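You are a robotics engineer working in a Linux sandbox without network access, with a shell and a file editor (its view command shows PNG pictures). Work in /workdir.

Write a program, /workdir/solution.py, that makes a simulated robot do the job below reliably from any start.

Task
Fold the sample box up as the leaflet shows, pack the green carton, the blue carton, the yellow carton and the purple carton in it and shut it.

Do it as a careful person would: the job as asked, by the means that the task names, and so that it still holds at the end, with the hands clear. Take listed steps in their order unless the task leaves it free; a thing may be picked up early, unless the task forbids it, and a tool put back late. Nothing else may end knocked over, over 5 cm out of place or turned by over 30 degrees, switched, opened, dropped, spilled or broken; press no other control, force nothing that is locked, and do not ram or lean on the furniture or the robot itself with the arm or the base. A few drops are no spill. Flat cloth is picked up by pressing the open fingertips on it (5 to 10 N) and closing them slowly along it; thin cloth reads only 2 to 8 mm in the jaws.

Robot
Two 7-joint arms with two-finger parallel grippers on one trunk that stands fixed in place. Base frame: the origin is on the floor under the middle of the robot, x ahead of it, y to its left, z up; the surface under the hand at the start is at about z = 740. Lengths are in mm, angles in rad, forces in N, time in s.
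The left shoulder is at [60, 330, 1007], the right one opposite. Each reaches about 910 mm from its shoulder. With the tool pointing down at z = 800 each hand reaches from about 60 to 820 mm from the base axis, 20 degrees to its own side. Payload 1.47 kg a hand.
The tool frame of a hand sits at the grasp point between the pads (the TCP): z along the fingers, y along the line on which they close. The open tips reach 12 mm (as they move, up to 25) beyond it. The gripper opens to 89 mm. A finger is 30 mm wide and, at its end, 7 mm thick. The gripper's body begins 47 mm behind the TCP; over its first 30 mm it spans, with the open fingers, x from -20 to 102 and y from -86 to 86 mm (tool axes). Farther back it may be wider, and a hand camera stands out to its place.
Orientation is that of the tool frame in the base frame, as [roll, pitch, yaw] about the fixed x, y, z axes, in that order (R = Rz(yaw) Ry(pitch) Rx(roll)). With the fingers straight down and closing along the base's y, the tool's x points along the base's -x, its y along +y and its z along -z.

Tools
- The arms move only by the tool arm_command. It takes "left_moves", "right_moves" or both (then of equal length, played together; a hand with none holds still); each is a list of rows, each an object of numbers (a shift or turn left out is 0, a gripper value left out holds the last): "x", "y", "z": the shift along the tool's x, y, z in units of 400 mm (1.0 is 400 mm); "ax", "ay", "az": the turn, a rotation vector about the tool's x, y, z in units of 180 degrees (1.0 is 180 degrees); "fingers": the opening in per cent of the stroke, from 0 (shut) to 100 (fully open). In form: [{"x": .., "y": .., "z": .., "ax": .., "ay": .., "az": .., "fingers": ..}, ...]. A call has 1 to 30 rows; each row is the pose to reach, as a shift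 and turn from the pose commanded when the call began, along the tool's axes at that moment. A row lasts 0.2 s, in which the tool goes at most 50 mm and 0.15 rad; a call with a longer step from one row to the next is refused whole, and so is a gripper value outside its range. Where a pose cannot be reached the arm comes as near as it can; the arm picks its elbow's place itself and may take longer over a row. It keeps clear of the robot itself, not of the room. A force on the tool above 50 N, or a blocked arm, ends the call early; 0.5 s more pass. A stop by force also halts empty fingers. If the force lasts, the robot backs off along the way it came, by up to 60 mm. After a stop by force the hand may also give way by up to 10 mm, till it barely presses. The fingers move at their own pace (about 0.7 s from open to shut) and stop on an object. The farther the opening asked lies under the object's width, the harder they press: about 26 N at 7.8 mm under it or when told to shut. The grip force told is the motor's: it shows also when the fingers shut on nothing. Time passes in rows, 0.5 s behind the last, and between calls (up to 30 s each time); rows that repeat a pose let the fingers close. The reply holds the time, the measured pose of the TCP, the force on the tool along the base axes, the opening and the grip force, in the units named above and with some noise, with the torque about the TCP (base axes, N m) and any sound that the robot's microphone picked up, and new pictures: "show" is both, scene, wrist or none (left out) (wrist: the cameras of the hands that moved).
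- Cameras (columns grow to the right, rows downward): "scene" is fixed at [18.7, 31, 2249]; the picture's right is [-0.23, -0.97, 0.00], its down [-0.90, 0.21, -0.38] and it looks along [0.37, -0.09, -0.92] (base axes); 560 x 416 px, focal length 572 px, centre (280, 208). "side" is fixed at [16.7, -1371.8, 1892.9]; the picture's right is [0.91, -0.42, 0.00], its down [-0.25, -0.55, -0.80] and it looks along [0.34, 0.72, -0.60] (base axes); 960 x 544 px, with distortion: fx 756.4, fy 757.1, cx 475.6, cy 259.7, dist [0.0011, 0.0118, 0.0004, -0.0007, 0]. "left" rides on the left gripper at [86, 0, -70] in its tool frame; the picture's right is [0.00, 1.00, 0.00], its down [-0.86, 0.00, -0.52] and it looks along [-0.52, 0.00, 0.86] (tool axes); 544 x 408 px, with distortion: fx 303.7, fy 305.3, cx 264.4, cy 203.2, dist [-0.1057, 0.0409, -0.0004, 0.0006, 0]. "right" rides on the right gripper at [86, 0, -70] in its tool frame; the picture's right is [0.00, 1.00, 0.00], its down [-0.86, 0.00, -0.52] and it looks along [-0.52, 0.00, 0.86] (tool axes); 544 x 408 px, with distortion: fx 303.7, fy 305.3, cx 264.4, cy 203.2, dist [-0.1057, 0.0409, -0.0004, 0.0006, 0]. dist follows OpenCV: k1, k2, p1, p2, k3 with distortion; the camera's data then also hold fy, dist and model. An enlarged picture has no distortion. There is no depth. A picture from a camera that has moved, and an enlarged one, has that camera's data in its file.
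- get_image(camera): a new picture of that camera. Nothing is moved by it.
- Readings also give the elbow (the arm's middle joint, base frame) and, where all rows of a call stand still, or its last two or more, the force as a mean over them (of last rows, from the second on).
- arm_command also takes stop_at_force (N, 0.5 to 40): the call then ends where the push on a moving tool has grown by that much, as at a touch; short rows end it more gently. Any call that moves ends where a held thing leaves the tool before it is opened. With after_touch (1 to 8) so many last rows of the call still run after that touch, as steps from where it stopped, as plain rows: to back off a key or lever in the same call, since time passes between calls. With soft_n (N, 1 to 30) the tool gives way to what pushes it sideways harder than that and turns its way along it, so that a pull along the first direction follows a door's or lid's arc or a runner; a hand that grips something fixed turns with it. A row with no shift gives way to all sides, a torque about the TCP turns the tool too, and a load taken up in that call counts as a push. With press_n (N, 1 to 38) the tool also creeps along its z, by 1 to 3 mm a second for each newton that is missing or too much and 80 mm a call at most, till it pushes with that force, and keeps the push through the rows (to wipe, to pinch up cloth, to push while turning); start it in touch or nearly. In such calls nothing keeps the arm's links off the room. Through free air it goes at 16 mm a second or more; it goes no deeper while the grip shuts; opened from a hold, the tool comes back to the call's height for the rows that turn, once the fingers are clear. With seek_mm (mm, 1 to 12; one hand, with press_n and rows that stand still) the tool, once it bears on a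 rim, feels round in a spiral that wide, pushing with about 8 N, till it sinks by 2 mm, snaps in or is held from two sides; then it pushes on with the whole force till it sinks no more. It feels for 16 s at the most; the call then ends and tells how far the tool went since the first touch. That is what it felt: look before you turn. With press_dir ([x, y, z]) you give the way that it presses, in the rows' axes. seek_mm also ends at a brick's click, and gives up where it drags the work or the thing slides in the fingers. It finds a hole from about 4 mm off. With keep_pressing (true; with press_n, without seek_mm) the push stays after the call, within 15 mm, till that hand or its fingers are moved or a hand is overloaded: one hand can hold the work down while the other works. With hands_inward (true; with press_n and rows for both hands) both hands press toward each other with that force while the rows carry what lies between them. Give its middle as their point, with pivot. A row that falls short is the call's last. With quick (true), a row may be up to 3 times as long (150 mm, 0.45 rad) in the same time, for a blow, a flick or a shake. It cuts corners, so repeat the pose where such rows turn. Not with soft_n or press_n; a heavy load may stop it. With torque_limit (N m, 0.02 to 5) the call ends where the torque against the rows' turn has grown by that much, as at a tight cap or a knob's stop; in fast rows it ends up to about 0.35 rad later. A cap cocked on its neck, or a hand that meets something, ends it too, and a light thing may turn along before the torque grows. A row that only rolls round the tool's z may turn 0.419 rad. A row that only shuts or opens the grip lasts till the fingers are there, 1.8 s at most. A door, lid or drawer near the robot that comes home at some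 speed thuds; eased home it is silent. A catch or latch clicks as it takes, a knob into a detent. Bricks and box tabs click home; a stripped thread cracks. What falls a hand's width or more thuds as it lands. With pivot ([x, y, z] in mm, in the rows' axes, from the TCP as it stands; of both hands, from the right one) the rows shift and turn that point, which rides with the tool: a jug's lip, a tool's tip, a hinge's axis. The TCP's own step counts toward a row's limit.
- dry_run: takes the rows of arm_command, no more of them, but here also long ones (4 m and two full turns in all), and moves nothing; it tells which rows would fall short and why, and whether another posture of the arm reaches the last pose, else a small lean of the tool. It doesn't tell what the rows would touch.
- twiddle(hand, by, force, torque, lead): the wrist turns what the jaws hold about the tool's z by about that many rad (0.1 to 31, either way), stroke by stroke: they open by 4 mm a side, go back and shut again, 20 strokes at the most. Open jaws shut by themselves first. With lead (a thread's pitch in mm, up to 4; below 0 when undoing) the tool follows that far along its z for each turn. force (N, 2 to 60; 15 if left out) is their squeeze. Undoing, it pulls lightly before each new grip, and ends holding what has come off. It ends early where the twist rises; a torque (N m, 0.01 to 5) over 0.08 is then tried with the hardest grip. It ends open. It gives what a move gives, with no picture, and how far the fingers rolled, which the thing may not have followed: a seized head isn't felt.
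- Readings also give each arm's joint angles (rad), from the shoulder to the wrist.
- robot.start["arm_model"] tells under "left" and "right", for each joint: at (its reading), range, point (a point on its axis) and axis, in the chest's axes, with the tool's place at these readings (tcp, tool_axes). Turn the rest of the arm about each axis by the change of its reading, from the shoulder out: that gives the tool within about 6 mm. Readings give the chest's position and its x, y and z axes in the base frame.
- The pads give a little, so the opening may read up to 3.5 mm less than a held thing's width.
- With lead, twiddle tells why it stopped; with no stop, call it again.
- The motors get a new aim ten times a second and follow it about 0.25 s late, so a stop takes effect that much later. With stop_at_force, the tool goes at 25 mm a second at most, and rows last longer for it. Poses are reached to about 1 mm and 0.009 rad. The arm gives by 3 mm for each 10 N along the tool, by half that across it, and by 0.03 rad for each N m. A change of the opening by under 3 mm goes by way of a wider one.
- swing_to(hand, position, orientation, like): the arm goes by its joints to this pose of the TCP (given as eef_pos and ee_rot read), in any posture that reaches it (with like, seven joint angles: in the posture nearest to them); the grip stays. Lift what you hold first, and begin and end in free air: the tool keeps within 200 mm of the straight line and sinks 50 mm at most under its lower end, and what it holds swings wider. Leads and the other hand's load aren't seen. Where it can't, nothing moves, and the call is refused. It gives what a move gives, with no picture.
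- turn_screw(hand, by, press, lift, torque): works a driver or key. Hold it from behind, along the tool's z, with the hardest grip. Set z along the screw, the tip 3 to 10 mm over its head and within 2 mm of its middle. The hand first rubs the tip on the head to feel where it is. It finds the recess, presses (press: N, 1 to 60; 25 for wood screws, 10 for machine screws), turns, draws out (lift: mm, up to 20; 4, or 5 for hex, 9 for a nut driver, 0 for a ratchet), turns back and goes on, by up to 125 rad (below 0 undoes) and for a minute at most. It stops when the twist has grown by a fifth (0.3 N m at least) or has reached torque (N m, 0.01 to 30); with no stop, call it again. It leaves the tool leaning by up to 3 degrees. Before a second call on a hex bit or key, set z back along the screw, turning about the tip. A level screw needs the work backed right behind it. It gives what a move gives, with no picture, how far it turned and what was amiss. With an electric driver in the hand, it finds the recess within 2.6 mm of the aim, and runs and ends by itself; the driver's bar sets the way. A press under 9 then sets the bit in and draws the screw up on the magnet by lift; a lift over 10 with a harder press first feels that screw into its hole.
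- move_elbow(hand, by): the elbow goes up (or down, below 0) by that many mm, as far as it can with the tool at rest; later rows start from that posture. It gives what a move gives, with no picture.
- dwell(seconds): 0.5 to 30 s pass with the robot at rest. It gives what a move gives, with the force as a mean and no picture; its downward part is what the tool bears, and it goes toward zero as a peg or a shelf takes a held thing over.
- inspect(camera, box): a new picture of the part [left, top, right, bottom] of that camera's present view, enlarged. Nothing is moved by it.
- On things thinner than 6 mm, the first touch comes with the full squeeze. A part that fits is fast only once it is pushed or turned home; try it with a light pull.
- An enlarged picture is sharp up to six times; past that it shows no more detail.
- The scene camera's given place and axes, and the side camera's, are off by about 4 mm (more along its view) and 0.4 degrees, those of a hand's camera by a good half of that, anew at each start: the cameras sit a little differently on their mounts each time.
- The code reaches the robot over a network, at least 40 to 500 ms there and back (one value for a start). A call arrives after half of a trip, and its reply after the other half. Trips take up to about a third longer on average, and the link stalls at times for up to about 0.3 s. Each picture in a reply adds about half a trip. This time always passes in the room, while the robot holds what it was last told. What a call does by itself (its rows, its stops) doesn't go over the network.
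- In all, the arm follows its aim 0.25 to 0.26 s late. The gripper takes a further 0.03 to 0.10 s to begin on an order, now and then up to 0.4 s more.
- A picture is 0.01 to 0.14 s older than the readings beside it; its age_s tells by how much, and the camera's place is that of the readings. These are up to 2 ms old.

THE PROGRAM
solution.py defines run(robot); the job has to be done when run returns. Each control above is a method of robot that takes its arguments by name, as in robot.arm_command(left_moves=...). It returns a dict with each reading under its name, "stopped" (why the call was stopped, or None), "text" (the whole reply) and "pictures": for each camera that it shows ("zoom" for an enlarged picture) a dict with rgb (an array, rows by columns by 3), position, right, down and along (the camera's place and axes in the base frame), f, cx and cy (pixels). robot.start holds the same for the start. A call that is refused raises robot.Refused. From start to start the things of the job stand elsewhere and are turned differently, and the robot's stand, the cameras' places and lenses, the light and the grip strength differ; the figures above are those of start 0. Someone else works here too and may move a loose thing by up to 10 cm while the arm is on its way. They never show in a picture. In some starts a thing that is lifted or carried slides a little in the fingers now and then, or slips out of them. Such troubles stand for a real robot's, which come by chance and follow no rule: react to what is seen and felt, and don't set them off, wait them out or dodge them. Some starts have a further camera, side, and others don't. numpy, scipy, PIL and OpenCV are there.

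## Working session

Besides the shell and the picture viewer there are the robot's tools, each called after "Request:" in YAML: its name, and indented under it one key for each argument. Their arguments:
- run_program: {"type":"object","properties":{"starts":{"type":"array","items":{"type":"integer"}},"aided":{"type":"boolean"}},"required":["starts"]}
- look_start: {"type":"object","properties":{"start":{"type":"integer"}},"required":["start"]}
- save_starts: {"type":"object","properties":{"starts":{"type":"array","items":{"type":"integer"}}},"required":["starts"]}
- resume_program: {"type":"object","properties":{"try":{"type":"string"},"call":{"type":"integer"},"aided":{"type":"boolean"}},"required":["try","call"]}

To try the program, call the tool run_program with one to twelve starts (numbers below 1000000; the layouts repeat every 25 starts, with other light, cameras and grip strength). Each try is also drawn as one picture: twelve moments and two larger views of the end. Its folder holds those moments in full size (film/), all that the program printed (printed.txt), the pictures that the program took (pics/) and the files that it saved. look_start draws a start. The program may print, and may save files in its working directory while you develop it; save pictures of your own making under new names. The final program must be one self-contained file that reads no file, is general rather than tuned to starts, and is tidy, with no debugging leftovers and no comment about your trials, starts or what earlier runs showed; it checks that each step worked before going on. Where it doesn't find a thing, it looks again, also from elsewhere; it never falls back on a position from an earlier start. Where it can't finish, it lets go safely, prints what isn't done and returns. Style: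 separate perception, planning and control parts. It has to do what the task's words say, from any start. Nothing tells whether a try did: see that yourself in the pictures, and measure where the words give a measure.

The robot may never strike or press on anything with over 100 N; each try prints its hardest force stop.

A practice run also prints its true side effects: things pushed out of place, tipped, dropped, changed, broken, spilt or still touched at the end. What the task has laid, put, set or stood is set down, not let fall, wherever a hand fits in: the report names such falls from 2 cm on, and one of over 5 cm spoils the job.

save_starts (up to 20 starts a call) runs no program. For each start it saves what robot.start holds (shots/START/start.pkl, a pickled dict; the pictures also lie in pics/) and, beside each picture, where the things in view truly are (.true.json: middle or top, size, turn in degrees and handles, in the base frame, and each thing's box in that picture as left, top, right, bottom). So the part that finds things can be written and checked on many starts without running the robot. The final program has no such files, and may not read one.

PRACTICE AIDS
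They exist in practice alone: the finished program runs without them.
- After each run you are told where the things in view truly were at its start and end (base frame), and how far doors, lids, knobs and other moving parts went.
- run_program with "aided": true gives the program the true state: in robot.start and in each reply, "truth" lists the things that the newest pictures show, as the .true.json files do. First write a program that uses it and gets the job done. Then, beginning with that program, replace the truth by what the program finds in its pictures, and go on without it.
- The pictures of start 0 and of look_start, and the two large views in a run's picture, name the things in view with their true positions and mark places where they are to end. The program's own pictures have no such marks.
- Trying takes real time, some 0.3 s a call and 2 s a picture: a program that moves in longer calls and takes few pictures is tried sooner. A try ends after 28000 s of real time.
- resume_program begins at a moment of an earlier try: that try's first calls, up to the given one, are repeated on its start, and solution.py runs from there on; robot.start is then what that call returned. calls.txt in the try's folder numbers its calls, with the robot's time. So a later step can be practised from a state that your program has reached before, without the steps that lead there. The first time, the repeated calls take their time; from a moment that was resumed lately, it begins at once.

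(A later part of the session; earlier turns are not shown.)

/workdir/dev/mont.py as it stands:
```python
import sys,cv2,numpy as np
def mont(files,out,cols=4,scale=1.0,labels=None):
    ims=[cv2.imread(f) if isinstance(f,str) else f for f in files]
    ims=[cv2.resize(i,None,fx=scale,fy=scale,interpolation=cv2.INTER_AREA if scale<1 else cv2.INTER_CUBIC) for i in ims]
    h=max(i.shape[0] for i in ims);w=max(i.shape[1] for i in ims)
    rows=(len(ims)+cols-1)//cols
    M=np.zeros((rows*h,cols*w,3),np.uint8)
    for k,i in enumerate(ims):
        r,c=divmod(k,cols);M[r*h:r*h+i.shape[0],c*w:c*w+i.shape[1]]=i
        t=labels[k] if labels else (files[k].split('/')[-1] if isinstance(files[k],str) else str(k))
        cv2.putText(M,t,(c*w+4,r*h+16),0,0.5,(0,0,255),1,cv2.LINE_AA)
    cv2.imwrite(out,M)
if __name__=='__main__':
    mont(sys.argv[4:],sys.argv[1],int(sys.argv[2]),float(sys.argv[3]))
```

```bash
cd /workdir; cat dev/core.py; cat dev/dbg.py
```

```text
import math
import re

import cv2
import numpy as np
from scipy.optimize import least_squares
from scipy.spatial.transform import Rotation

# =============================================================================
# Geometry
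# =============================================================================

TABLE_Z = 740.0
STROKE = 88.9
FINGER_WIDTH = 30.0
HANDS = ("left", "right")
SIGN = {"left": -1, "right": 1}
HAND_AT = {-1: "left", 1: "right"}


class Trouble(Exception):
    """A step did not work and could not be put right."""


def vec(*v):
    return np.array(v, float).ravel()


def unit(v):
    v = np.asarray(v, float)
    return v / np.linalg.norm(v)


def sind(a):
    return math.sin(math.radians(a))


def cosd(a):
    return math.cos(math.radians(a))


def wrap(a, period=360.0):
    return (a + period / 2) % period - period / 2


def rot(axis, degrees):
    return Rotation.from_rotvec(unit(axis) * math.radians(degrees)).as_matrix()


def rot_z(degrees):
    c, s = cosd(degrees), sind(degrees)
    return np.array([[c, -s, 0], [s, c, 0], [0, 0, 1.0]])


def tool_axes(fingers, camera):
    """Tool orientation from the way the fingers point and the side the camera is on."""
    z = unit(fingers)
    x = unit(vec(camera) - z * (vec(camera) @ z))
    return np.column_stack([x, np.cross(z, x), z])


def tip_reach(width):
    """How far the fingertips stand beyond the TCP at this opening."""
    return math.sqrt(55.0 ** 2 - (width / 2 - 9.0) ** 2) - 30.0


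class Pose:
    """A TCP pose in the base frame, with an opening in mm (None keeps the last)."""

    def __init__(self, p, R, width=None):
        self.p, self.R, self.width = vec(p), R, width

    def shifted(self, *d):
        return Pose(self.p + vec(*d), self.R, self.width)

    def opened(self, width):
        return Pose(self.p, self.R, width)


class Frame:
    """An upright frame on the table top."""

    def __init__(self, x, y, yaw):
        self.x, self.y, self.yaw = float(x), float(y), float(yaw)
        self.origin, self.R = vec(x, y, TABLE_Z), rot_z(yaw)

    def to_base(self, points):
        return np.asarray(points, float) @ self.R.T + self.origin

    def from_base(self, points):
        return (np.asarray(points, float) - self.origin) @ self.R

    def tip(self, point, axes, width, pad=None, corner=None):
        """The pose that puts the middle between the fingertips at a point of this frame. With pad it
        is the finger that lies in that direction, with corner the tip's corner in that direction."""
        p = vec(point) - axes[:, 2] * tip_reach(width)
        if pad is not None:
            p -= axes[:, 1] * np.sign(axes[:, 1] @ vec(pad)) * width / 2
        if corner is not None:
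            p -= axes[:, 0] * np.sign(axes[:, 0] @ vec(corner)) * FINGER_WIDTH / 2
        return Pose(self.to_base(p), self.R @ axes, width)


# =============================================================================
# Control
# =============================================================================

class Kinematics:
    """Joint angles of one arm for a pose, with the elbow kept up."""

    def __init__(self, model, chest, chest_axes):
        self.at, self.range = vec(*model["at"]), np.array(model["range"])
        self.points = np.array(model["point"]) @ chest_axes + chest
        self.axes = np.array(model["axis"]) @ chest_axes
        self.tcp = np.array(model["tcp"]) @ chest_axes + chest
        self.tool = (np.array(model["tool_axes"]) @ chest_axes).T

    def forward(self, q):
        p, R = self.tcp, self.tool
        for i in range(6, -1, -1):
            turn = Rotation.from_rotvec(unit(self.axes[i]) * (q[i] - self.at[i])).as_matrix()
            p, R = self.points[i] + turn @ (p - self.points[i]), turn @ R
        return p, R

    def inverse(self, pose):
        def error(q):
            p, R = self.forward(q)
            return np.r_[p - pose.p, 200 * Rotation.from_matrix(R @ pose.R.T).as_rotvec(), 5 * q[2]]

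        seed = vec(0, 0, 0, 1.8, 0, 1.2, 0)
        return least_squares(error, seed, bounds=self.range.T).x


class Arms:
    """Moves the hands through absolute poses and keeps the latest readings."""

    def __init__(self, robot):
        self.robot, self.reading, self.sounds = robot, dict(robot.start), []
        start = robot.start
        self.kinematics = {h: Kinematics(start["arm_model"][h], vec(*start["chest position"]),
                                         np.array(start["chest axes"])) for h in HANDS}
        self.aim = {h: self.pose(h) for h in HANDS}

    def pose(self, hand):
        R = Rotation.from_euler("xyz", self.reading[hand + "_ee_rot"]).as_matrix()
        return Pose(self.reading[hand + "_eef_pos"], R)

    def force(self, hand):
        return vec(*self.reading[hand + "_force"])

    def width(self, hand):
        return self.reading[hand + "_width"]

    def fingertip(self, hand, pad=None):
        pose, width = self.pose(hand), self.width(hand)
        p = pose.p + pose.R[:, 2] * tip_reach(width)
        if pad is not None:
            p += pose.R[:, 1] * np.sign(pose.R[:, 1] @ vec(pad)) * width / 2
        return p

    def take(self, reply):
        self.reading.update(reply)
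        return reply

    def swing(self, hand, pose):
        like = self.kinematics[hand].inverse(pose)
        self.take(self.robot.swing_to(hand=hand, position=pose.p.tolist(), like=like.tolist(),
                                      orientation=Rotation.from_matrix(pose.R).as_euler("xyz").tolist()))
        self.aim[hand] = pose

    def move(self, paths, step=45.0, turn=0.14, rest=0, carrying=False, **options):
        """Play {hand: pose or list of poses} together, at most step mm and turn rad a row.
        Card that springs out from between the fingers ends a call too; unless something is
        being carried, the move then goes on. Returns why the robot stopped early, or None."""
        rows = self._rows(paths, step, turn, rest)
        while len(next(iter(rows.values()))):
            part = {h: r[:30] for h, r in rows.items()}
            moves = {h + "_moves": [self._row(self.aim[h], pose) for pose in r] for h, r in part.items()}
            reply = self.take(self.robot.arm_command(**moves, **options))
            stop = reply["stopped"] or ("out of reach" if "out of reach" in reply["text"] else None)
            if not stop:
                self.aim.update({h: r[-1] for h, r in part.items()})
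                rows = {h: r[30:] for h, r in rows.items()}
                continue
            self.settle(*HANDS)
            if carrying or "left the tool" not in stop:
                return stop
            done = int(re.search(r"row (\d+)", reply["text"]).group(1))
            rows = self._rows({h: r[min(done, len(r) - 1):] for h, r in rows.items()}, step + 1, turn + 0.005, 0)
        return None

    def settle(self, *hands):
        """Take the measured pose as the commanded one."""
        self.aim.update({h: self.pose(h) for h in hands})

    def _rows(self, paths, step, turn, rest):
        paths = {h: p if isinstance(p, list) else [p] for h, p in paths.items()}
        last = {h: self.aim[h] for h in paths}
        rows = {h: [] for h in paths}
        for i in range(max(map(len, paths.values()))):
            goal = {h: p[min(i, len(p) - 1)] for h, p in paths.items()}
            turns = {h: Rotation.from_matrix(last[h].R.T @ goal[h].R).as_rotvec() for h in paths}
            count = max(1, *(math.ceil(max(np.linalg.norm(goal[h].p - last[h].p) / step,
                                           np.linalg.norm(turns[h]) / turn)) for h in paths))
            for h in paths:
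                for k in np.arange(1, count + 1) / count:
                    rows[h].append(Pose(last[h].p + k * (goal[h].p - last[h].p),
                                        last[h].R @ Rotation.from_rotvec(k * turns[h]).as_matrix(),
                                        goal[h].width))
            last = goal
        return {h: r + r[-1:] * rest for h, r in rows.items()}

    @staticmethod
    def _row(origin, pose):
        shift = origin.R.T @ (pose.p - origin.p) / 400
        turn = Rotation.from_matrix(origin.R.T @ pose.R).as_rotvec() / math.pi
        row = dict(zip(("x", "y", "z", "ax", "ay", "az"), np.r_[shift, turn].tolist()))
        if pose.width is not None:
            row["fingers"] = float(np.clip(100 * pose.width / STROKE, 0, 100))
        return row

np.set_printoptions(precision=1, suppress=True, linewidth=200)
class Dbg(Arms):
    def __init__(s,robot):
        s.truth={}; s.cams={}; s.fresh=set()
        if 'arm_model' not in robot.start: robot.start['arm_model']=_AM
        Arms.__init__(s,robot); s.take(robot.start)
        if not s.truth: s.pic('scene')
    def take(s,r):
        Arms.take(s,r)
        if r.get('truth'): s.truth.update({t['name'].replace('sample box ',''):t for t in r['truth']}); s.fresh={t['name'].replace('sample box ','') for t in r['truth']}
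        for c,p in r.get('pictures',{}).items():
            if c!='zoom': s.cams[c]=p
        known=('time_s','left_','right_','chest','left joints','right joints')
        for l in r['text'].split('\n'):
            if not l.startswith(known) and 'times; it has' not in l and l.strip(): print('   !',l[:260])
        return r
    def zoom(s,cam,p,half):
        if cam not in s.cams: s.take(s.robot.get_image(camera=cam))
        c=s.cams[cam]
        d=np.asarray(p)-c['position']; z=d@c['along']
        u=c['cx']+c['f']*(d@c['right'])/z; v=c['cy']+c['f']*(d@c['down'])/z; k=c['f']*half/z
        H,W=c['rgb'].shape[:2]; kv=k*H/W
        return s.take(s.robot.inspect(camera=cam,box=[int(max(0,u-k)),int(max(0,v-kv)),int(min(W,u+k)),int(min(H,v+kv))]))
    def pic(s,cam): return s.take(s.robot.get_image(camera=cam))
    def ang(s):
        ab=lambda k:''.join(w[0] for w in k.split()) if k!='lid' else 'lid'
        return ' '.join(f"{ab(k)}={t['now']:.0f}" for k,t in s.truth.items() if 'now' in t and k in s.fresh)
    def box(s):
        t=s.truth['sample box']; c=vec(*t['centre'][:2]); y0=t['yaw']
        P=[((0,0),c)]
        for k,p in (('left side',(-106.5,0)),('right side',(106.5,0)),('front wall',(0,-59)),('back wall',(0,59))):
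            if k in s.fresh: P.append((p,vec(*s.truth[k]['pivot'][:2])))
        f=lambda v:np.r_[np.concatenate([rot_z(v[2])[:2,:2]@vec(p)+v[:2]-q for p,q in P]),v[2]-y0]
        return Frame(*least_squares(f,[c[0],c[1],y0]).x)
    def st(s,B,tag,h,pad=None):
        o='left' if h=='right' else 'right'
        print(tag,'tip',B.from_base(s.fingertip(h,None if pad is None else B.R@vec(pad))),'F',s.force(h)@B.R,'w',s.width(h),'Fo',s.force(o)@B.R,'o',B.from_base(s.fingertip(o)))
    def look(s,B,tag,cam='side',at=(0,30,30),half=230):
        s.zoom(cam,B.to_base(at),half); t=s.truth['sample box']; print(tag,s.ang(),'box',t['centre'],t['yaw'],t['tilt'])

_AM={'left': {'at': [0.67387, -0.28397, -0.2597, 2.21814, -0.07714, 1.19956, -2.68885], 'range': [[-3.05433, 3.05433], [-2.02458, 2.05949], [-3.05433, 3.05433], [-0.05236, 3.15905], [-3.05433, 3.05433], [-1.65806, 3.10669], [-3.05433, 3.05433]], 'point': [[60.0, 330.0, 0.0], [60.0, 330.0, 0.0], [-4.1, 381.2, 281.3], [42.3, 361.4, 295.5], [357.2, 215.0, 243.2], [357.2, 215.0, 243.2], [425.6, 181.8, 146.2]], 'axis': [[0.0, 0.0, -1.0], [0.624, 0.7814, 0.0], [0.2189, -0.1748, -0.96], [0.4105, 0.909, -0.0719], [-0.8382, 0.4072, 0.3629], [0.437, 0.8995, 0.0], [0.0001, 0.0, 1.0]], 'slides': [False, False, False, False, False, False, False], 'tcp': [425.6, 181.8, -3.6], 'tool_axes': [[-1.0, -0.0005, 0.0001], [-0.0005, 1.0, 0.0], [-0.0001, 0.0, -1.0]]}, 'right': {'at': [-0.65677, 0.13317, -0.05812, 1.76296, 0.0082, 1.24564, 2.42444], 'range': [[-3.05433, 3.05433], [-2.02458, 2.05949], [-3.05433, 3.05433], [-0.05236, 3.15905], [-3.05433, 3.05433], [-1.65806, 3.10669], [-3.05433, 3.05433]], 'point': [[60.0, -330.0, 0.0], [60.0, -330.0, 0.0], [90.8, -353.8, 290.4], [130.1, -387.9, 283.4], [393.8, -617.0, 247.5], [393.8, -617.0, 247.5],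 [451.1, -667.0, 150.5]], 'axis': [[0.0, 0.0, 1.0], [0.6106, 0.7919, 0.0], [0.1051, -0.0811, 0.9911], [0.6552, 0.7554, -0.0077], [0.7142, -0.6228, -0.3193], [0.6572, 0.7537, 0.0], [0.0001, -0.0001, -1.0]], 'slides': [False, False, False, False, False, False, False], 'tcp': [451.1, -667.0, 0.7], 'tool_axes': [[-1.0, 0.0, -0.0001], [0.0, 1.0, -0.0001], [0.0001, -0.0001, -1.0]]}}
```

```bash
cd /workdir; cat dev/sk.py; cat dev/e1.py; cat dev/b.sh
```

```text
def home(g):
    for h in HANDS:
        g.swing(h,Pose((400,-SIGN[h]*330,950),tool_axes((0,0,-1),(1,0,0))))
def lean(d,deg,cam):
    """fingers down, the wrist leaning toward d"""
    return tool_axes(-unit(d)*sind(deg)-vec(0,0,cosd(deg)),cam)
def sync(g,*hands):
    for h in hands: g.aim[h]=g.pose(h)
def up(g,h,z=100):
    p=g.aim[h]; g.move({h:p.shifted(0,0,TABLE_Z+z-p.p[2])},rest=1); sync(g,h)
def hold(g,B,s,at,deg=22,cam=(0,1,0),N=24):
    h=HAND_AT[s]; A=lean((s,0,0),deg,cam)
    g.move({h:[B.tip((at[0],at[1],90),A,0),B.tip((at[0],at[1],12),A,0)]},rest=1); sync(g,h)
    g.move({h:B.tip((at[0],at[1],3),A,0)},step=5)
    g.move({h:B.tip((at[0]+s*0.1*N,at[1]-0.2*N,3),A,0)},step=1,rest=4,press_n=N,press_dir=(-g.aim[h].R[2]).tolist(),keep_pressing=True)
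    g.st(B,'hold',h)
def blend(A,B,k):
    c=(1-k)*A.to_base((0,47,0))+k*B.to_base((0,47,0)); return centred(c,A.yaw+k*wrap(B.yaw-A.yaw))
def centred(c,yaw):
    o=vec(c[0],c[1],0)-rot_z(yaw)@vec(0,47,0); return Frame(o[0],o[1],yaw)
def carry(g,B,C,grips):
    """grips: hand->(edge point, outward direction)"""
    ahead=blend(B,C,0.5).R.T@vec(1,0,0)
    def T(F,h,d,z):
        p,out=vec(*grips[h][0],0),vec(*grips[h][1],0); cam=np.cross(out,(0,0,1)); cam*=np.sign(cam@ahead)
        return F.tip(p+out*d+vec(0,0,z),lean(out,4,cam),60,out)
    g.move({h:[T(B,h,12,90),T(B,h,12,8)] for h in grips},rest=1); sync(g,*grips)
    g.move({h:[T(B,h,12,0),T(B,h,-6,0)] for h in grips},step=4,rest=1)
    for h in grips: g.st(B,'squeeze',h,(*grips[h][1],0))
    g.move({h:[T(blend(B,C,k),h,-6,2) for k in np.linspace(0,1,13)]+[T(C,h,-6,0.5)] for h in grips},step=20)
    for h in grips: g.st(C,'there',h,(*grips[h][1],0))
    g.move({h:[T(C,h,1,0.5),T(C,h,10,1),T(C,h,10,90)] for h in grips},step=25)
    g.pic('scene'); t=g.truth['sample box']; print('want',C.x,C.y,C.yaw,'got',t['centre'],t['yaw'])
def side(g,B,s,final=176):
    h=HAND_AT[s]; A=lean((s,0,0),6,(0,1,0)); w=45
    T=lambda x,z:B.tip((s*x,0,z),A,w,(s,0,0))
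    g.move({h:[T(150,80),T(150,8)]},rest=1); sync(g,h)
    g.move({h:[T(150,-0.3),T(130,-0.3)]},step=4,rest=1)
    g.st(B,'edge',h,(s,0,0))
    g.move({h:[T(130-35*(1-cosd(a)),35*sind(a)-3*sind(a)**2) for a in range(4,57,4)]},step=4)
    g.st(B,'lift',h,(s,0,0))
    g.move({h:[T(135,27),T(148,22),T(148,3),T(138,3)]+[T(106.5+29*cosd(a)+1.5*sind(a),1.5+29*sind(a)-1.5*cosd(a)) for a in np.linspace(22,final,16)]},step=8)
    g.take(g.robot.dwell(seconds=6))
    g.st(B,'over',h,(s,0,0)); g.look(B,' ',at=(s*100,0,20),half=120)
    g.move({h:[T(84,22),T(100,31),T(120,32),T(125,60)]},step=12)
def ear(g,B,s,e,gap=11):
    h=HAND_AT[s]; A=lean((s,0,0),0,(0,1,0)); z=9
    T=lambda x,y,z=z,w=32:B.tip((s*x,e*y,z),A,w,(-s,0,0))
    g.move({h:[T(158,90,60),T(158,90)]},step=25)
    g.move({h:[T(125,95),T(105,95),T(92,88),T(82,76),T(77,66),T(77,26)]},step=9)
    g.st(B,'ear',h,(-s,0,0))
    while g.move({h:[T(109-w,26,z,w) for w in np.linspace(32,gap,5)[1:]]},rest=2): sync(g,h)
    g.st(B,'pinch',h,(-s,0,0))
    g.look(B,'  ear in',at=(s*100,e*40,20),half=120)
    g.move({h:[T(109-w,26,z,w) for w in np.linspace(gap,32,5)[1:]]+[T(77,26,60)]},step=15)
def unhold(g,B,s,N=24,z=110):
    h=HAND_AT[s]; p=g.aim[h].shifted(B.R@vec(-s*0.1*N,0.2*N,0.58*N))
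    g.move({h:p},step=5); up(g,h,z+14)
def front1(g,B,X=58):
    h='right'
    def T(y,z,deg=15): return B.tip((X,y,z),lean((0,-1,0),deg,(0,1,0)),0,corner=(0,1,0))
    g.move({h:[T(-155,90),T(-155,20)]},rest=1); sync(g,h)
    for path in ([T(-146,-18),T(-131,-18)],[T(-129,-4),T(-126,9),T(-121,20),T(-113,31),T(-102,41),T(-88,49),T(-74,55,10),T(-58,59,5)],
                 [T(-45,58,0),T(-35,51,0)],[T(-29,43,0),T(-27,37,0)]):
        g.move({h:path},step=7,rest=1)
        g.st(B,'raise',h); g.look(B,'  ',at=(0,-60,25),half=160)
    g.move({h:[T(-30,50,0),T(-45,66,0),T(-75,72,0),T(-90,100,0)]},step=15)
    g.look(B,'  rest',at=(0,-60,25),half=160)
def front2(g,B,X=50):
    h='right'
    def T(y,z,w=50,deg=28): return B.tip((X,y,z),lean((0,-1,0),deg,(-1,0,0)),w,(0,1,0))
    g.move({'left':g.aim['left'].shifted(B.R@vec(-1,3,0))},step=1,rest=4,press_n=36,press_dir=(-g.aim['left'].R[2]).tolist(),keep_pressing=True)
    g.move({h:[T(-100,110),T(-100,62)]},rest=1); sync(g,h)
    for path in ([T(-75,66),T(-56,66),T(-40,60),T(-29,50),T(-24,38,46,22),T(-24,29,44,10),T(-26,20,44,-2),T(-30,11,42,-15),T(-35,5,38,-15)],[T(-58,9,0,-15)],[T(-62,10,0,-15)],[T(-66,11,0,-15)],[T(-70,12,0,-15)],[T(-56,9,0,0)]):
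        g.move({h:path},step=5,rest=2)
        g.st(B,'roll',h,(0,1,0)); print(g.reading['right_grip_force']); g.look(B,'  ',at=(0,-60,25),half=160)
    g.move({h:[T(-45,10,22,0),T(-45,70,22,0)]},step=15)
    g.look(B,'  done',at=(0,-50,20),half=160)
def hold2(g,B,h,at,A,N=24,z0=90):
    out=-A[:,2]*vec(1,1,0)
    g.move({h:[B.tip((*at,z0),A,0),B.tip((*at,16),A,0)]},rest=1); sync(g,h)
    z=3+15*abs(A[2,0])*0.6
    g.move({h:B.tip((*at,z),A,0)},step=5)
    g.move({h:B.tip(vec(*at,z)+N*(0.27*out+vec(0,-0.17,0)),A,0)},step=1,rest=4,press_n=N,press_dir=(-g.aim[h].R[2]).tolist(),keep_pressing=True)
    g.st(B,'hold',h)
def unhold2(g,B,h,z=110):
    N=g.force(h)[2]; out=-(B.R.T@g.aim[h].R[:,2])*vec(1,1,0)
    g.move({h:g.aim[h].shifted(B.R@(N*(vec(0,0.17,0.58)-0.27*out)))},step=5); up(g,h,z+14)
def seat(g,B):
    h='right'; A=lean((0,-1,0),0,(-1,0,0))
    g.move({h:[B.tip((50,-54,70),A,0),B.tip((50,-54,45),A,0)]},rest=1); sync(g,h)
    g.move({h:B.tip((50,-54,25),A,0)},step=4,rest=2); g.st(B,'seat',h); g.look(B,' ')
    g.move({h:B.tip((50,-54,110),A,0)}); g.look(B,' seated')
def chain(g,B,X=55):
    h='right'; out=vec(0,1,0)
    def T(a,r,dz=0,w=50,deg=5): return B.tip((X,59+r*cosd(a),r*sind(a)+dz),lean(out,deg,(1,0,0)),w,out)
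    g.move({h:[B.tip((X+60,100,120),lean(out,0,(0.5,1,0)),50),T(0,180,90),T(0,180,8)]},rest=1); sync(g,h)
    g.move({h:[T(0,180,-0.3),T(0,162,-0.3)]},step=4,rest=1); g.st(B,'edge',h,out)
    g.move({h:[T(a,162+a/20,a/12) for a in np.linspace(0,36,10)[1:]]},step=8,rest=1); g.st(B,'lift',h,out); g.look(B,' ',at=(0,120,40))
    g.move({h:[T(32,185),T(15,195),T(5,190)]},step=25); g.look(B,' rest',at=(0,120,40))
    g.move({h:[T(a,168,-18,deg=5*(1-a/100)) for a in np.linspace(12,99,12)]},step=15,rest=1); g.st(B,'up',h,out); g.look(B,' ',at=(0,100,80))
def flap1(g,B,X=55):
    h='right'
    def T(a,lam,w=0):
        A=lean((0,-1,0),lam,(1,0,0)); return B.tip(vec(X,59+142.5*cosd(a),1.5+142.5*sind(a))-7*A[:,2],A,w)
    g.move({h:[T(99+8,0,40),T(99+4,0,20),T(99,0,0)]},rest=3); g.st(B,'pinch',h); g.look(B,' ',at=(0,100,80))
    g.move({h:[T(a,25*(1-a/99)) for a in np.linspace(99,50,6)[1:]]},step=15,rest=1); g.st(B,'half',h); g.look(B,' ',at=(0,100,80))
    g.move({h:[T(a,25*(1-a/99)) for a in np.linspace(50,0,6)[1:]]},step=15,rest=1); g.st(B,'down',h); g.look(B,' ',at=(0,130,30))
def over(g,B,h,hinge,out,r,a0,a1,cam,wait=6):
    out=vec(out); A=lean(out,6,cam)
    T=lambda d,z:B.tip(vec(*hinge,0)+out*d+vec(0,0,z),A,45,out)
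    g.move({h:[T(r+14,40),T(r+14,3),T(r+3,3)]+[T(r*cosd(a)+1.5*sind(a),1.5+r*sind(a)-1.5*cosd(a)) for a in np.linspace(a0,a1,16)]},step=8)
    g.take(g.robot.dwell(seconds=wait))
    g.st(B,'over',h,out); g.look(B,' ',at=(*hinge,20),half=150)
    g.move({h:[T(-0.8*r,0.8*r),T(-0.3*r,1.2*r),T(0.5*r,1.3*r),T(r,70)]},step=12)
def pry(g,B,h,hinge,out,L,cam,push=11.5):
    out=vec(out); A=lean(out,6,cam)
    T=lambda d,z:B.tip(vec(*hinge,0)+out*d+vec(0,0,z),A,45,out)
    g.move({h:[T(L+9,80),T(L+9,8)]},rest=1); sync(g,h)
    g.move({h:[T(L+9,-0.3),T(L-push,-0.3)]},step=4,rest=1)
    g.st(B,'edge',h,out)
    g.move({h:[T(L*cosd(a)-push,L*sind(a)-3*sind(a)**2) for a in range(4,57,4)]},step=4)
    g.st(B,'lift',h,out)
    g.move({h:[T(L-6,0.77*L)]},step=8)
def wing(g,B,s,final=170):
    h=HAND_AT[s]
    pry(g,B,h,(s*102,155),(s,0,0),27,(0,1,0),12.5)
    over(g,B,h,(s*102,155),(s,0,0),22,22,final,(0,1,0))
def chain2(g,B,s=1,push=9):
    h=HAND_AT[s]; out=vec(s*sind(12),cosd(12),0); cam=vec(s*cosd(12),-sind(12),0); r=134.5
    def Q(x,y,z,deg=0): return B.tip((s*x,y,z),lean(out,deg,cam),50,out,(-s,0,0))
    def T(a,p,dz=0): return Q(109.5-0.25*max(p,0),59+r*cosd(a)-p,r*sind(a)+dz,6*max(0,1-a/50))
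    g.move({h:[T(0,-9,90),T(0,-9,8)]},rest=1); sync(g,h)
    g.move({h:[T(0,-9,-1.5),T(0,push,-1.5)]},step=4,rest=1); g.st(B,'edge',h,out)
    P=lambda a:T(a,push*(1-a/100),-18*(a/90)**2)
    g.move({h:[P(a) for a in (1,3,6,10,15,20,26,32,38,44,50,58,66,74,82)]},step=20,rest=2); g.look(B,' lifted',at=(0,100,80))
    g.move({h:[Q(110,130,95),Q(112,160,80),Q(185,165,85)]},step=35); g.look(B,' rest',at=(0,100,80))
def behind(B,y,z,deg=12,x=92):
    A=rot((1,0,0),-deg)@lean((1,0,0),12,(0,1,0))
    return B.tip((x,y,z),A,86,(-1,0,0),(0,-1,0))
def backwall(g,B,y0=180):
    h='right'; T=lambda *a,**k:behind(B,*a,**k)
    g.move({h:[T(y0,110,0,170),T(y0,23,0,170)]},rest=1); sync(g,h)
    g.move({h:[T(y0,23,0),T(130,23,12),T(100,23,20)]},step=25,rest=1); g.st(B,'behind',h,(-1,0,0)); g.look(B,' ',at=(0,100,80))
    g.move({h:[T(92,25,20),T(83,33,20),T(69,39,16),T(54,40,12)]},step=8,rest=10); g.st(B,'wall',h,(-1,0,0)); g.look(B,' ',at=(0,100,80))
    g.move({h:[T(90,30,20),T(150,30,10),T(160,30,0,170),T(160,150,0,170)]},step=35); g.look(B,' rest',at=(0,100,80))
def flap1(g,B,X=70):
    h='right'; out=vec(0,1,0)
    Q=lambda y,z,w,x=X:B.tip((x,y,z),lean(out,0,(1,0,0)),w,out)
    g.move({h:[Q(190,185,85,170),Q(190,185,85),Q(190,110,85)]},rest=1); sync(g,h)
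    g.move({h:[Q(150,112,85),Q(110,120,85),Q(80,128,85),Q(62,132,85)]},step=25,rest=1); g.look(B,' upright',at=(0,100,80))
    g.move({h:[Q(62,132,w) for w in (60,40,20,8,0)]},rest=3); g.st(B,'pinch',h); g.look(B,' ',at=(0,100,80))
    def F(a):
        r=141-17*sind(a)**2; return Q(59+r*cosd(a),9+r*sind(a),0)
    g.move({h:[F(a) for a in np.linspace(88,0,9)[1:]]},step=30,rest=1); g.st(B,'down',h); g.look(B,' ',at=(0,130,30))
def flap2(g,B,X=70):
    h='right'; out=vec(0,1,0)
    T=lambda a,w=45,r=22,deg=6,x=35:B.tip((x,202.1+r*cosd(a)+1.5*sind(a),1.5+r*sind(a)-1.5*cosd(a)),lean(out,deg,(1,0,0)),w,out)
    g.move({h:[T(90,15,8,0,X),T(90,30,14,0,X),T(90,45,18,0,X),T(90,45,18,6)]},step=15)
    g.move({h:[T(a) for a in np.linspace(100,195,10)]},step=8)
    g.take(g.robot.dwell(seconds=6))
    g.st(B,'over',h,out); g.look(B,' ',at=(0,200,20),half=150)
    g.move({h:[T(135,r=25),T(100,r=28),T(70,r=32),T(80,r=70)]},step=12); g.look(B,' rest',at=(0,200,20),half=150)
def raise2(g,B,X=60):
    h='right'; out=vec(0,1,0)
    def T(a,p,dz=0): return B.tip((X,60.5+141*cosd(a)-p,1.5+141*sind(a)-14+dz),lean(out,6*max(0,1-a/50),(1,0,0)),80,out)
    g.move({h:[T(11,-12,80),T(11,-12)]},rest=1); sync(g,h)
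    g.move({h:[T(11,7)]},step=5); g.st(B,'edge',h,out)
    g.move({h:[T(a,8*(1-a/150),-6*a/90) for a in (14,19,25,32,40,48,56,64,72,80,86)]},step=22,rest=5); g.st(B,'up',h,out); g.look(B,' ',at=(0,100,80))
    g.move({h:[T(70,0),T(55,0),T(40,-15),T(40,-15,90)]},step=35); g.look(B,' rest',at=(0,100,80))
def pack(g,B,name,X):
    t=g.truth[name+' carton']; c=vec(*t['centre']); h='left' if c[1]>B.y else 'right'
    cam=rot_z(t['yaw'])[:,0]; cam=cam*np.sign(cam@(c-vec(60,-SIGN[h]*330,0)))
    R=tool_axes((0,0,-1),cam); P=lambda z,w:Pose((c[0],c[1],TABLE_Z+z+tip_reach(70)),R,w)
    g.move({h:[P(150,88),P(40,88)]},rest=1); sync(g,h)
    g.move({h:[P(7,88),P(7,62)]},step=20,rest=3); print(name,'w',g.width(h))
    g.move({h:P(150,62)},rest=3,carrying=True); print(' weight',g.force(h))
    A=lean((1,0,0),0,(np.sign((B.R.T@cam)[0]),0,0))
    T=lambda z,w:B.tip((X,2,z),A,70).opened(w)
    g.move({h:[T(150,62),T(50,62)]},carrying=True,rest=1); 
    g.move({h:[T(10,62)]},step=12,rest=1,carrying=True); g.st(B,' set',h)
    g.move({h:[T(10,75),T(10,75),T(50,75),T(150,75)]},step=25)
    g.move({h:B.tip((SIGN[h]*260,-20,170),A,75)})
    g.look(B,' packed',cam='scene',at=(0,30,30)); print(' ',B.from_base(g.truth[name+' carton']['centre']))
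def stop(g,B,X=38):
    S=lambda y,z=24:B.tip((X,y,z),lean((0,-1,0),15,(0,-1,0)),84,corner=(0,1,0))
    g.move({'left':[B.tip((-200,-20,170),lean((1,0,0),0,(0,1,0)),84),B.tip((-120,-60,150),lean((1,0,0),0,(1,0,0)),84),S(-70,100),S(-70)]},rest=1); sync(g,'left')
    g.move({'left':S(-60.5)},step=4)
def close(g,B):
    h='right'; T=lambda *a,**k:behind(B,*a,**k); y0=160
    g.move({h:[T(y0,150,0,170),T(y0,23,0,170)]},rest=1); sync(g,h)
    stop(g,B)
    g.move({h:[T(y0,23,0),T(125,23,12),T(100,23,20)]},step=25,rest=1); g.st(B,'behind',h,(-1,0,0)); g.look(B,' ',at=(0,50,60))
    for path in ([T(92,25,20),T(83,33,20),T(69,39,16),T(54,42,12)],[T(45,52,8)],[T(36,50,4)],[T(31,43,0)],[T(28,36,0)],[T(26,28,0)]):
        g.move({h:path},step=6,rest=1); g.st(B,'lid',h,(-1,0,0)); g.look(B,' ',at=(0,20,40),half=170)

def run(robot):
    g=Dbg(robot); B=g.box()
    seat(g,B)
    g.move({'right':B.tip((150,0,110),lean((1,0,0),0,(0,1,0)),50)})
    unhold2(g,B,'left'); AL=lean((-1,0,0),12,(-1,0,0))
    hold2(g,B,'left',(-30,-22),AL,32); g.look(B,'held'); B=g.box()
    chain2(g,B); B=g.box(); backwall(g,B); B=g.box(); flap1(g,B)
    if g.width('right')<0.5: return
    unhold2(g,B,'left',110); g.look(B,'free',at=(0,100,30))
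    hold2(g,B,'left',(-55,135),AL,34,110); g.look(B,'held',at=(0,100,30))
    flap2(g,B)
    wing(g,B,1,165); g.look(B,'wing',at=(0,100,30))
    hold2(g,B,'right',(50,140),lean((1,0,0),12,(1,0,0)),34,90)
    unhold2(g,B,'left',90)
    wing(g,B,-1,163); g.look(B,'wing',at=(0,100,30))
    unhold2(g,B,'right',110); up(g,'left',120); g.look(B,'free',at=(0,100,30)); B=g.box()
    hold2(g,B,'left',(-30,-22),AL,32,110); g.look(B,'held'); B=g.box()
    raise2(g,B)
    g.move({'right':B.tip((260,-20,170),lean((1,0,0),0,(0,1,0)),80)})
    unhold2(g,B,'left',150); g.move({'left':g.aim['left'].shifted(0,220,0)}); g.pic('scene'); g.look(B,'free'); B=g.box()
    for name,X in (('green',-64),('blue',-21.5),('yellow',21.5),('purple',64)):
        pack(g,B,name,X); B=g.box()
    print('CLOSE',g.reading['time_s'])
    close(g,B)
cd /workdir; cat dev/core.py dev/dbg.py dev/sk.py dev/e1.py > solution.py; python3 -m py_compile solution.py
```

```bash
cd /workdir; grep -v "stops so far" runs/031_start0/printed.txt | cut -c1-260; ls runs/031_start0 runs/031_start0/pics
```

```text
   ! heard: click, click
seat tip [ 50.  -52.9  36.9] F [ 9.4 -9.1 30. ] w 0.0 Fo [-1.2 -4.1 36.5] o [-34.4  20.3   3.1]
   ! taken
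  lbe=94 ls=90 bw=0 wt=93 iw=86 fw=91 rs=90 rbe=93 lid=-0 llw=-0 box [450.0, -21.0, 741.0] -89.0 0
 seated lbe=94 ls=90 bw=0 wt=93 rfe=89 iw=86 fw=89 rs=90 rbe=93 lid=-0 box [450.0, -21.0, 741.0] -89.0 0
hold tip [-29.3 -20.4   5.4] F [-6.3 -4.8 32.7] w 0.4 Fo [ 0.5 -0.2 -0.2] o [149.4  -0.5 109.7]
held lbe=94 ls=90 bw=0 wt=93 rfe=89 iw=86 fw=89 rs=90 rbe=93 lid=-0 box [451.0, -21.0, 741.0] -89.0 0
edge tip [125.9 186.7   0.8] F [3.9 7.7 0.1] w 51.9 Fo [-4.6 -5.4 31.9] o [-29.1 -22.1   5.4]
 lifted lbe=93 ls=90 bw=35 wt=93 iw=86 fw=89 rbe=93 lid=58 rlw=2 lf=-0 box [450.0, -22.0, 741.0] -90.0 0
 rest lbe=93 ls=90 bw=13 wt=93 iw=86 fw=89 rs=90 rbe=93 lid=26 rlw=1 box [450.0, -23.0, 741.0] -90.0 0
behind tip [ 92.9 115.8  20.2] F [0.7 3.  2.8] w 86.5 Fo [-4.9 -2.7 32.4] o [-30.9 -20.3   5.3]
  lbe=93 ls=90 bw=29 wt=93 iw=86 fw=89 rs=90 rbe=93 lid=46 rlw=2 box [453.0, -21.0, 741.0] -88.0 0
wall tip [92.5 72.8 39.1] F [0.6 5.8 1.8] w 86.5 Fo [-4.7 -6.3 32.3] o [-29.9 -21.4   5.2]
  lbe=93 ls=90 bw=91 wt=93 iw=86 fw=89 rs=90 rbe=93 lid=15 rlw=1 box [450.0, -23.0, 741.0] -90.0 0
 rest lbe=93 ls=90 bw=46 wt=93 iw=86 fw=89 rs=90 rbe=93 lid=25 rlw=1 box [450.0, -23.0, 741.0] -90.0 0
 upright lbe=93 ls=90 bw=64 wt=93 iw=86 fw=89 lid=34 llw=0 rlw=1 lf=-1 box [450.0, -23.0, 741.0] -90.0 0
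pinch tip [ 70.3  64.1 133.5] F [0.7 0.9 3.1] w 3.2 Fo [-3.2 -3.4 30.9] o [-29.3 -20.8   5.6]
  lbe=93 ls=90 bw=62 wt=93 iw=86 fw=89 lid=34 llw=0 rlw=1 lf=-6 box [451.0, -23.0, 741.0] -90.0 0
down tip [ 68.9 203.6  11.3] F [0.9 3.8 2.2] w 3.2 Fo [-2.6 -1.3 31.3] o [-29.7 -20.3   5.6]
  lbe=93 ls=90 bw=0 wt=93 rfe=89 iw=86 fw=89 lid=5 rlw=1 lf=85 box [452.0, -23.0, 741.0] -89.0 0
free lbe=93 ls=90 wt=92 rfe=89 iw=86 fw=89 rbe=93 lid=10 rlw=1 lf=86 box [450.0, -21.0, 763.0] -90.0 17
hold tip [-54.6 136.8   5.9] F [-4.9 -9.1 34.6] w 0.4 Fo [ 2.3  2.3 -3.2] o [ 69.8 199.2   6. ]
held lbe=93 ls=90 bw=10 wt=92 iw=86 rbe=93 lid=11 llw=2 rlw=1 lf=89 box [452.0, -21.0, 771.0] -90.0 21
   ! stopped in row 2 (left hand): the force on the tool passed its limit at 50 N (the readings are from after the stop); the commanded pose is now the measured one
over tip [ 34.9 182.2   0.2] F [1.4 2.1 5.8] w 45.5 Fo [-0.4 -1.1  2.2] o [-54.1 136.9   5.9]
  lbe=93 ls=90 bw=12 iw=86 rs=90 rbe=93 lid=13 llw=2 rlw=1 lf=67 box [432.0, 4.0, 775.0] -98.0 25
 rest lbe=93 ls=90 bw=13 wt=92 iw=86 rbe=93 lid=13 llw=1 rlw=1 lf=51 box [431.0, 7.0, 775.0] -100.0 26
edge tip [119.1 155.1   0.9] F [ 3.  -0.9  4.9] w 45.9 Fo [-0.6 -1.5  3.6] o [-54.5 137.2   5.9]
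lift tip [103.5 154.7  19.9] F [ 0.4 -0.3  0.9] w 44.7 Fo [ 0.2 -1.2  2.9] o [-55.  137.5   5.9]
over tip [ 79.9 154.9   9.9] F [ 0.5 -2.4  2.7] w 45.2 Fo [-0.8  0.3  3.5] o [-54.9 137.6   5.9]
  lbe=93 ls=90 bw=13 iw=86 rs=90 rbe=93 lid=13 llw=1 rlw=1 lf=30 box [431.0, 9.0, 775.0] -100.0 26
wing lbe=93 ls=90 bw=13 iw=86 rs=90 rbe=93 lid=13 llw=1 rlw=1 lf=38 box [431.0, 9.0, 775.0] -100.0 26
hold tip [ 49.8 139.3   5.3] F [ 0.5 -6.6 34.5] w 0.0 Fo [0.3 0.2 1.2] o [-54.3 136.6   5.9]
edge tip [-133.   157.5    0.5] F [-16.4  -4.1   4.8] w 48.7 Fo [ 1.1 -7.  33.7] o [ 50.  139.6   5.3]
lift tip [-114.5  157.5   26.1] F [-9.5 -4.7 11.1] w 47.8 Fo [ 1.8 -6.2 33.4] o [ 50.4 139.8   5.3]
over tip [-82.9 157.4  11.9] F [-2.6 -0.1  1.4] w 46.1 Fo [ 1.4 -6.  33.2] o [ 50.4 140.4   5.4]
  lbe=93 ls=90 bw=13 wt=92 rs=90 rbe=93 lid=13 llw=158 rlw=1 lf=38 box [432.0, 9.0, 775.0] -100.0 26
wing lbe=93 ls=90 bw=13 wt=92 rs=90 rbe=93 lid=13 llw=93 rlw=1 lf=38 box [432.0, 9.0, 775.0] -100.0 26
free lbe=93 ls=90 bw=13 rfe=89 rs=90 rbe=93 lid=14 llw=93 rlw=1 lf=38 box [425.0, 10.0, 741.0] -100.0 0
hold tip [-30.8 -21.9   5.3] F [-2.5 -5.  33.7] w 0.2 Fo [-0.1 -0.7  0.4] o [ 52.7 175.2  79.8]
held lbe=93 ls=90 bw=13 wt=92 rfe=89 iw=86 fw=89 lid=14 rlw=1 lf=38 box [425.0, 10.0, 741.0] -100.0 0
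edge tip [ 59.5 193.6  16.4] F [-0.8  2.9  1.6] w 81.2 Fo [-2.5 -4.5 33.3] o [-30.9 -21.8   5.4]
up tip [ 58.9  67.4 122.4] F [0.5 0.7 1.3] w 81.0 Fo [-2.  -4.7 32.4] o [-30.9 -21.6   5.4]
  lbe=93 ls=90 bw=59 wt=92 iw=86 fw=89 lid=38 llw=93 rlw=1 lf=49 box [425.0, 10.0, 741.0] -100.0 0
 rest lbe=93 ls=90 bw=22 wt=92 iw=86 fw=89 rs=90 rbe=93 rlw=1 lf=49 box [426.0, 9.0, 741.0] -100.0 0
   ! taken
free lbe=93 ls=90 wt=92 rfe=89 iw=86 fw=89 rs=90 rbe=93 llw=93 rlw=1 box [425.0, 10.0, 741.0] -100.0 0
green w 69.9
 weight [ 0.6  0.3 -0.9]
 set tip [-62.6   2.1  10.9] F [0.6 0.5 1.9] w 69.9 Fo [-0.1 -0.  -0.4] o [258.  -20.7 170.7]
 packed lbe=92 ls=90 bw=21 wt=92 iw=86 fw=89 rs=90 rbe=93 llw=93 rlw=1 box [425.0, 10.0, 741.0] -100.0 0
  [-63.2   1.7  13. ]
blue w 69.9
 weight [ 0.7  0.1 -1. ]
 set tip [-23.3   1.3  10.1] F [ 0.2  0.  -1.2] w 69.9 Fo [-0.5  0.7  0.2] o [257.6 -20.9 170.7]
 packed lbe=92 ls=90 bw=21 wt=92 iw=86 fw=89 rs=90 rbe=93 llw=93 rlw=1 box [424.0, 11.0, 741.0] -101.0 0
  [-22.4  -1.   13. ]
yellow w 70.0
 weight [-0.1 -0.1 -0.8]
 set tip [21.3  1.9 11.1] F [-0.2  0.6 -1.7] w 70.0 Fo [-0.   0.8  0.2] o [-261.7  -21.7  168.6]
 packed lbe=92 ls=90 bw=21 wt=92 iw=86 fw=89 rs=90 rbe=93 llw=93 rlw=1 box [422.0, 11.0, 741.0] -101.0 0
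  [20.2  0.9 13. ]
purple w 69.9
 weight [ 0.5  0.5 -0.8]
 set tip [64.7  1.4 11.1] F [ 0.9 -0.   2.9] w 69.9 Fo [-0.8 -0.7  0.1] o [-261.8  -20.7  168.8]
 packed lbe=92 ls=90 bw=21 wt=92 iw=87 fw=89 rs=90 rbe=90 llw=93 rlw=1 box [422.0, 11.0, 741.0] -101.0 0
  [65.1  1.3 13. ]
CLOSE 434.4
behind tip [ 93.1 122.5  24.9] F [3.3 8.8 7.7] w 87.3 Fo [-1.7 -4.   0.1] o [ 37.3 -77.1  19.8]
  ls=90 bw=10 wt=92 iw=87 fw=90 rs=90 rbe=90 lid=61 rlw=8 lf=49 box [421.0, 23.0, 741.0] -96.0 0
lid tip [92.8 70.6 37.1] F [ 1.2  2.9 -1.5] w 86.1 Fo [-2.5 -3.9  1. ] o [ 38.1 -76.7  20.2]
  ls=90 bw=91 wt=92 iw=87 fw=89 rs=90 rbe=90 lid=34 rlw=-0 lf=49 box [423.0, 25.0, 743.0] -98.0 1
lid tip [93.3 62.2 49.7] F [ 2.   5.1 -1. ] w 86.5 Fo [-2.3 -5.3 -0.1] o [ 37.8 -77.3  19.3]
  ls=90 bw=91 wt=92 iw=87 fw=91 rs=90 rbe=91 lid=34 rlw=-0 lf=49 box [424.0, 24.0, 749.0] -101.0 7
lid tip [93.4 57.9 50.8] F [3.  8.6 0. ] w 86.7 Fo [-0.7 -9.4 -0.1] o [ 38.5 -80.2  18.7]
  ls=90 bw=91 wt=92 iw=87 fw=91 rs=90 rbe=102 lid=35 rlw=1 lf=49 box [422.0, 23.0, 749.0] -102.0 8
lid tip [93.7 55.5 46. ] F [ 0.8 12.8  2.2] w 86.7 Fo [ -1.1 -13.   -0.2] o [ 38.8 -82.5  18.1]
  ls=90 bw=92 wt=92 iw=87 fw=91 rs=90 rbe=114 lid=36 rlw=3 lf=47 box [420.0, 23.0, 747.0] -103.0 5
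lid tip [94.2 54.6 38.7] F [ 1.7 14.9  0.9] w 86.7 Fo [ -0.7 -15.   -0.5] o [ 38.7 -83.5  17.8]
  ls=90 bw=92 wt=92 iw=87 fw=91 rs=90 rbe=114 lid=47 rlw=2 lf=47 box [419.0, 25.0, 743.0] -104.0 2
lid tip [93.  54.5 34.7] F [ 1.1 16.4  5.6] w 88.1 Fo [ -1.9 -15.   -0.4] o [ 38.6 -83.7  17.7]
  bw=92 wt=92 iw=87 fw=91 rs=90 rbe=114 lid=51 llw=93 rlw=2 lf=47 box [419.0, 25.0, 741.0] -104.0 0
runs/031_start0:
calls.txt
film
film.png
pics
printed.txt
solution.py

runs/031_start0/pics:
128_zoom.json
128_zoom.png
131_side.json
131_side.png
132_zoom.json
132_zoom.png
134_zoom.json
134_zoom.png
142_zoom.json
142_zoom.png
147_zoom.json
147_zoom.png
149_zoom.json
149_zoom.png
153_zoom.json
153_zoom.png
155_zoom.json
155_zoom.png
157_zoom.json
157_zoom.png
161_zoom.json
161_zoom.png
163_zoom.json
163_zoom.png
165_zoom.json
165_zoom.png
168_zoom.json
168_zoom.png
173_zoom.json
173_zoom.png
178_zoom.json
178_zoom.png
180_zoom.json
180_zoom.png
188_zoom.json
188_zoom.png
190_zoom.json
190_zoom.png
204_zoom.json
204_zoom.png
206_zoom.json
206_zoom.png
210_zoom.json
210_zoom.png
215_zoom.json
215_zoom.png
219_zoom.json
219_zoom.png
221_zoom.json
221_zoom.png
227_scene.json
227_scene.png
228_zoom.json
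228_zoom.png
236_zoom.json
236_zoom.png
245_zoom.json
245_zoom.png
254_zoom.json
254_zoom.png
263_zoom.json
263_zoom.png
269_zoom.json
269_zoom.png
271_zoom.json
271_zoom.png
273_zoom.json
273_zoom.png
276_zoom.json
276_zoom.png
278_zoom.json
278_zoom.png
280_zoom.json
280_zoom.png
282_zoom.json
282_zoom.png
```

```bash
cd /workdir; P=runs/031_start0/pics; python3 dev/mont.py dev/m1.png 3 0.55 $P/163_zoom.png $P/165_zoom.png $P/168_zoom.png $P/173_zoom.png $P/178_zoom.png $P/180_zoom.png $P/269_zoom.png $P/271_zoom.png $P/273_zoom.png $P/278_zoom.png $P/280_zoom.png $P/282_zoom.png; sed -n 160,182p runs/031_start0/calls.txt | cut -c1-220
```

```text
160 316.6 s arm_command
161 317.9 s arm_command
162 323.9 s arm_command
163 330.6 s dwell
164 330.8 s inspect
165 333.3 s arm_command
166 333.5 s inspect
167 335.2 s arm_command
168 336.5 s arm_command
169 338.3 s arm_command
170 338.5 s inspect
171 342.0 s arm_command
172 343.3 s arm_command
173 345.9 s arm_command
174 346.1 s inspect
175 348.0 s arm_command
176 349.5 s arm_command
177 353.4 s arm_command
178 353.5 s inspect
179 356.1 s arm_command
180 356.2 s inspect
181 359.4 s arm_command
182 361.0 s arm_command
```

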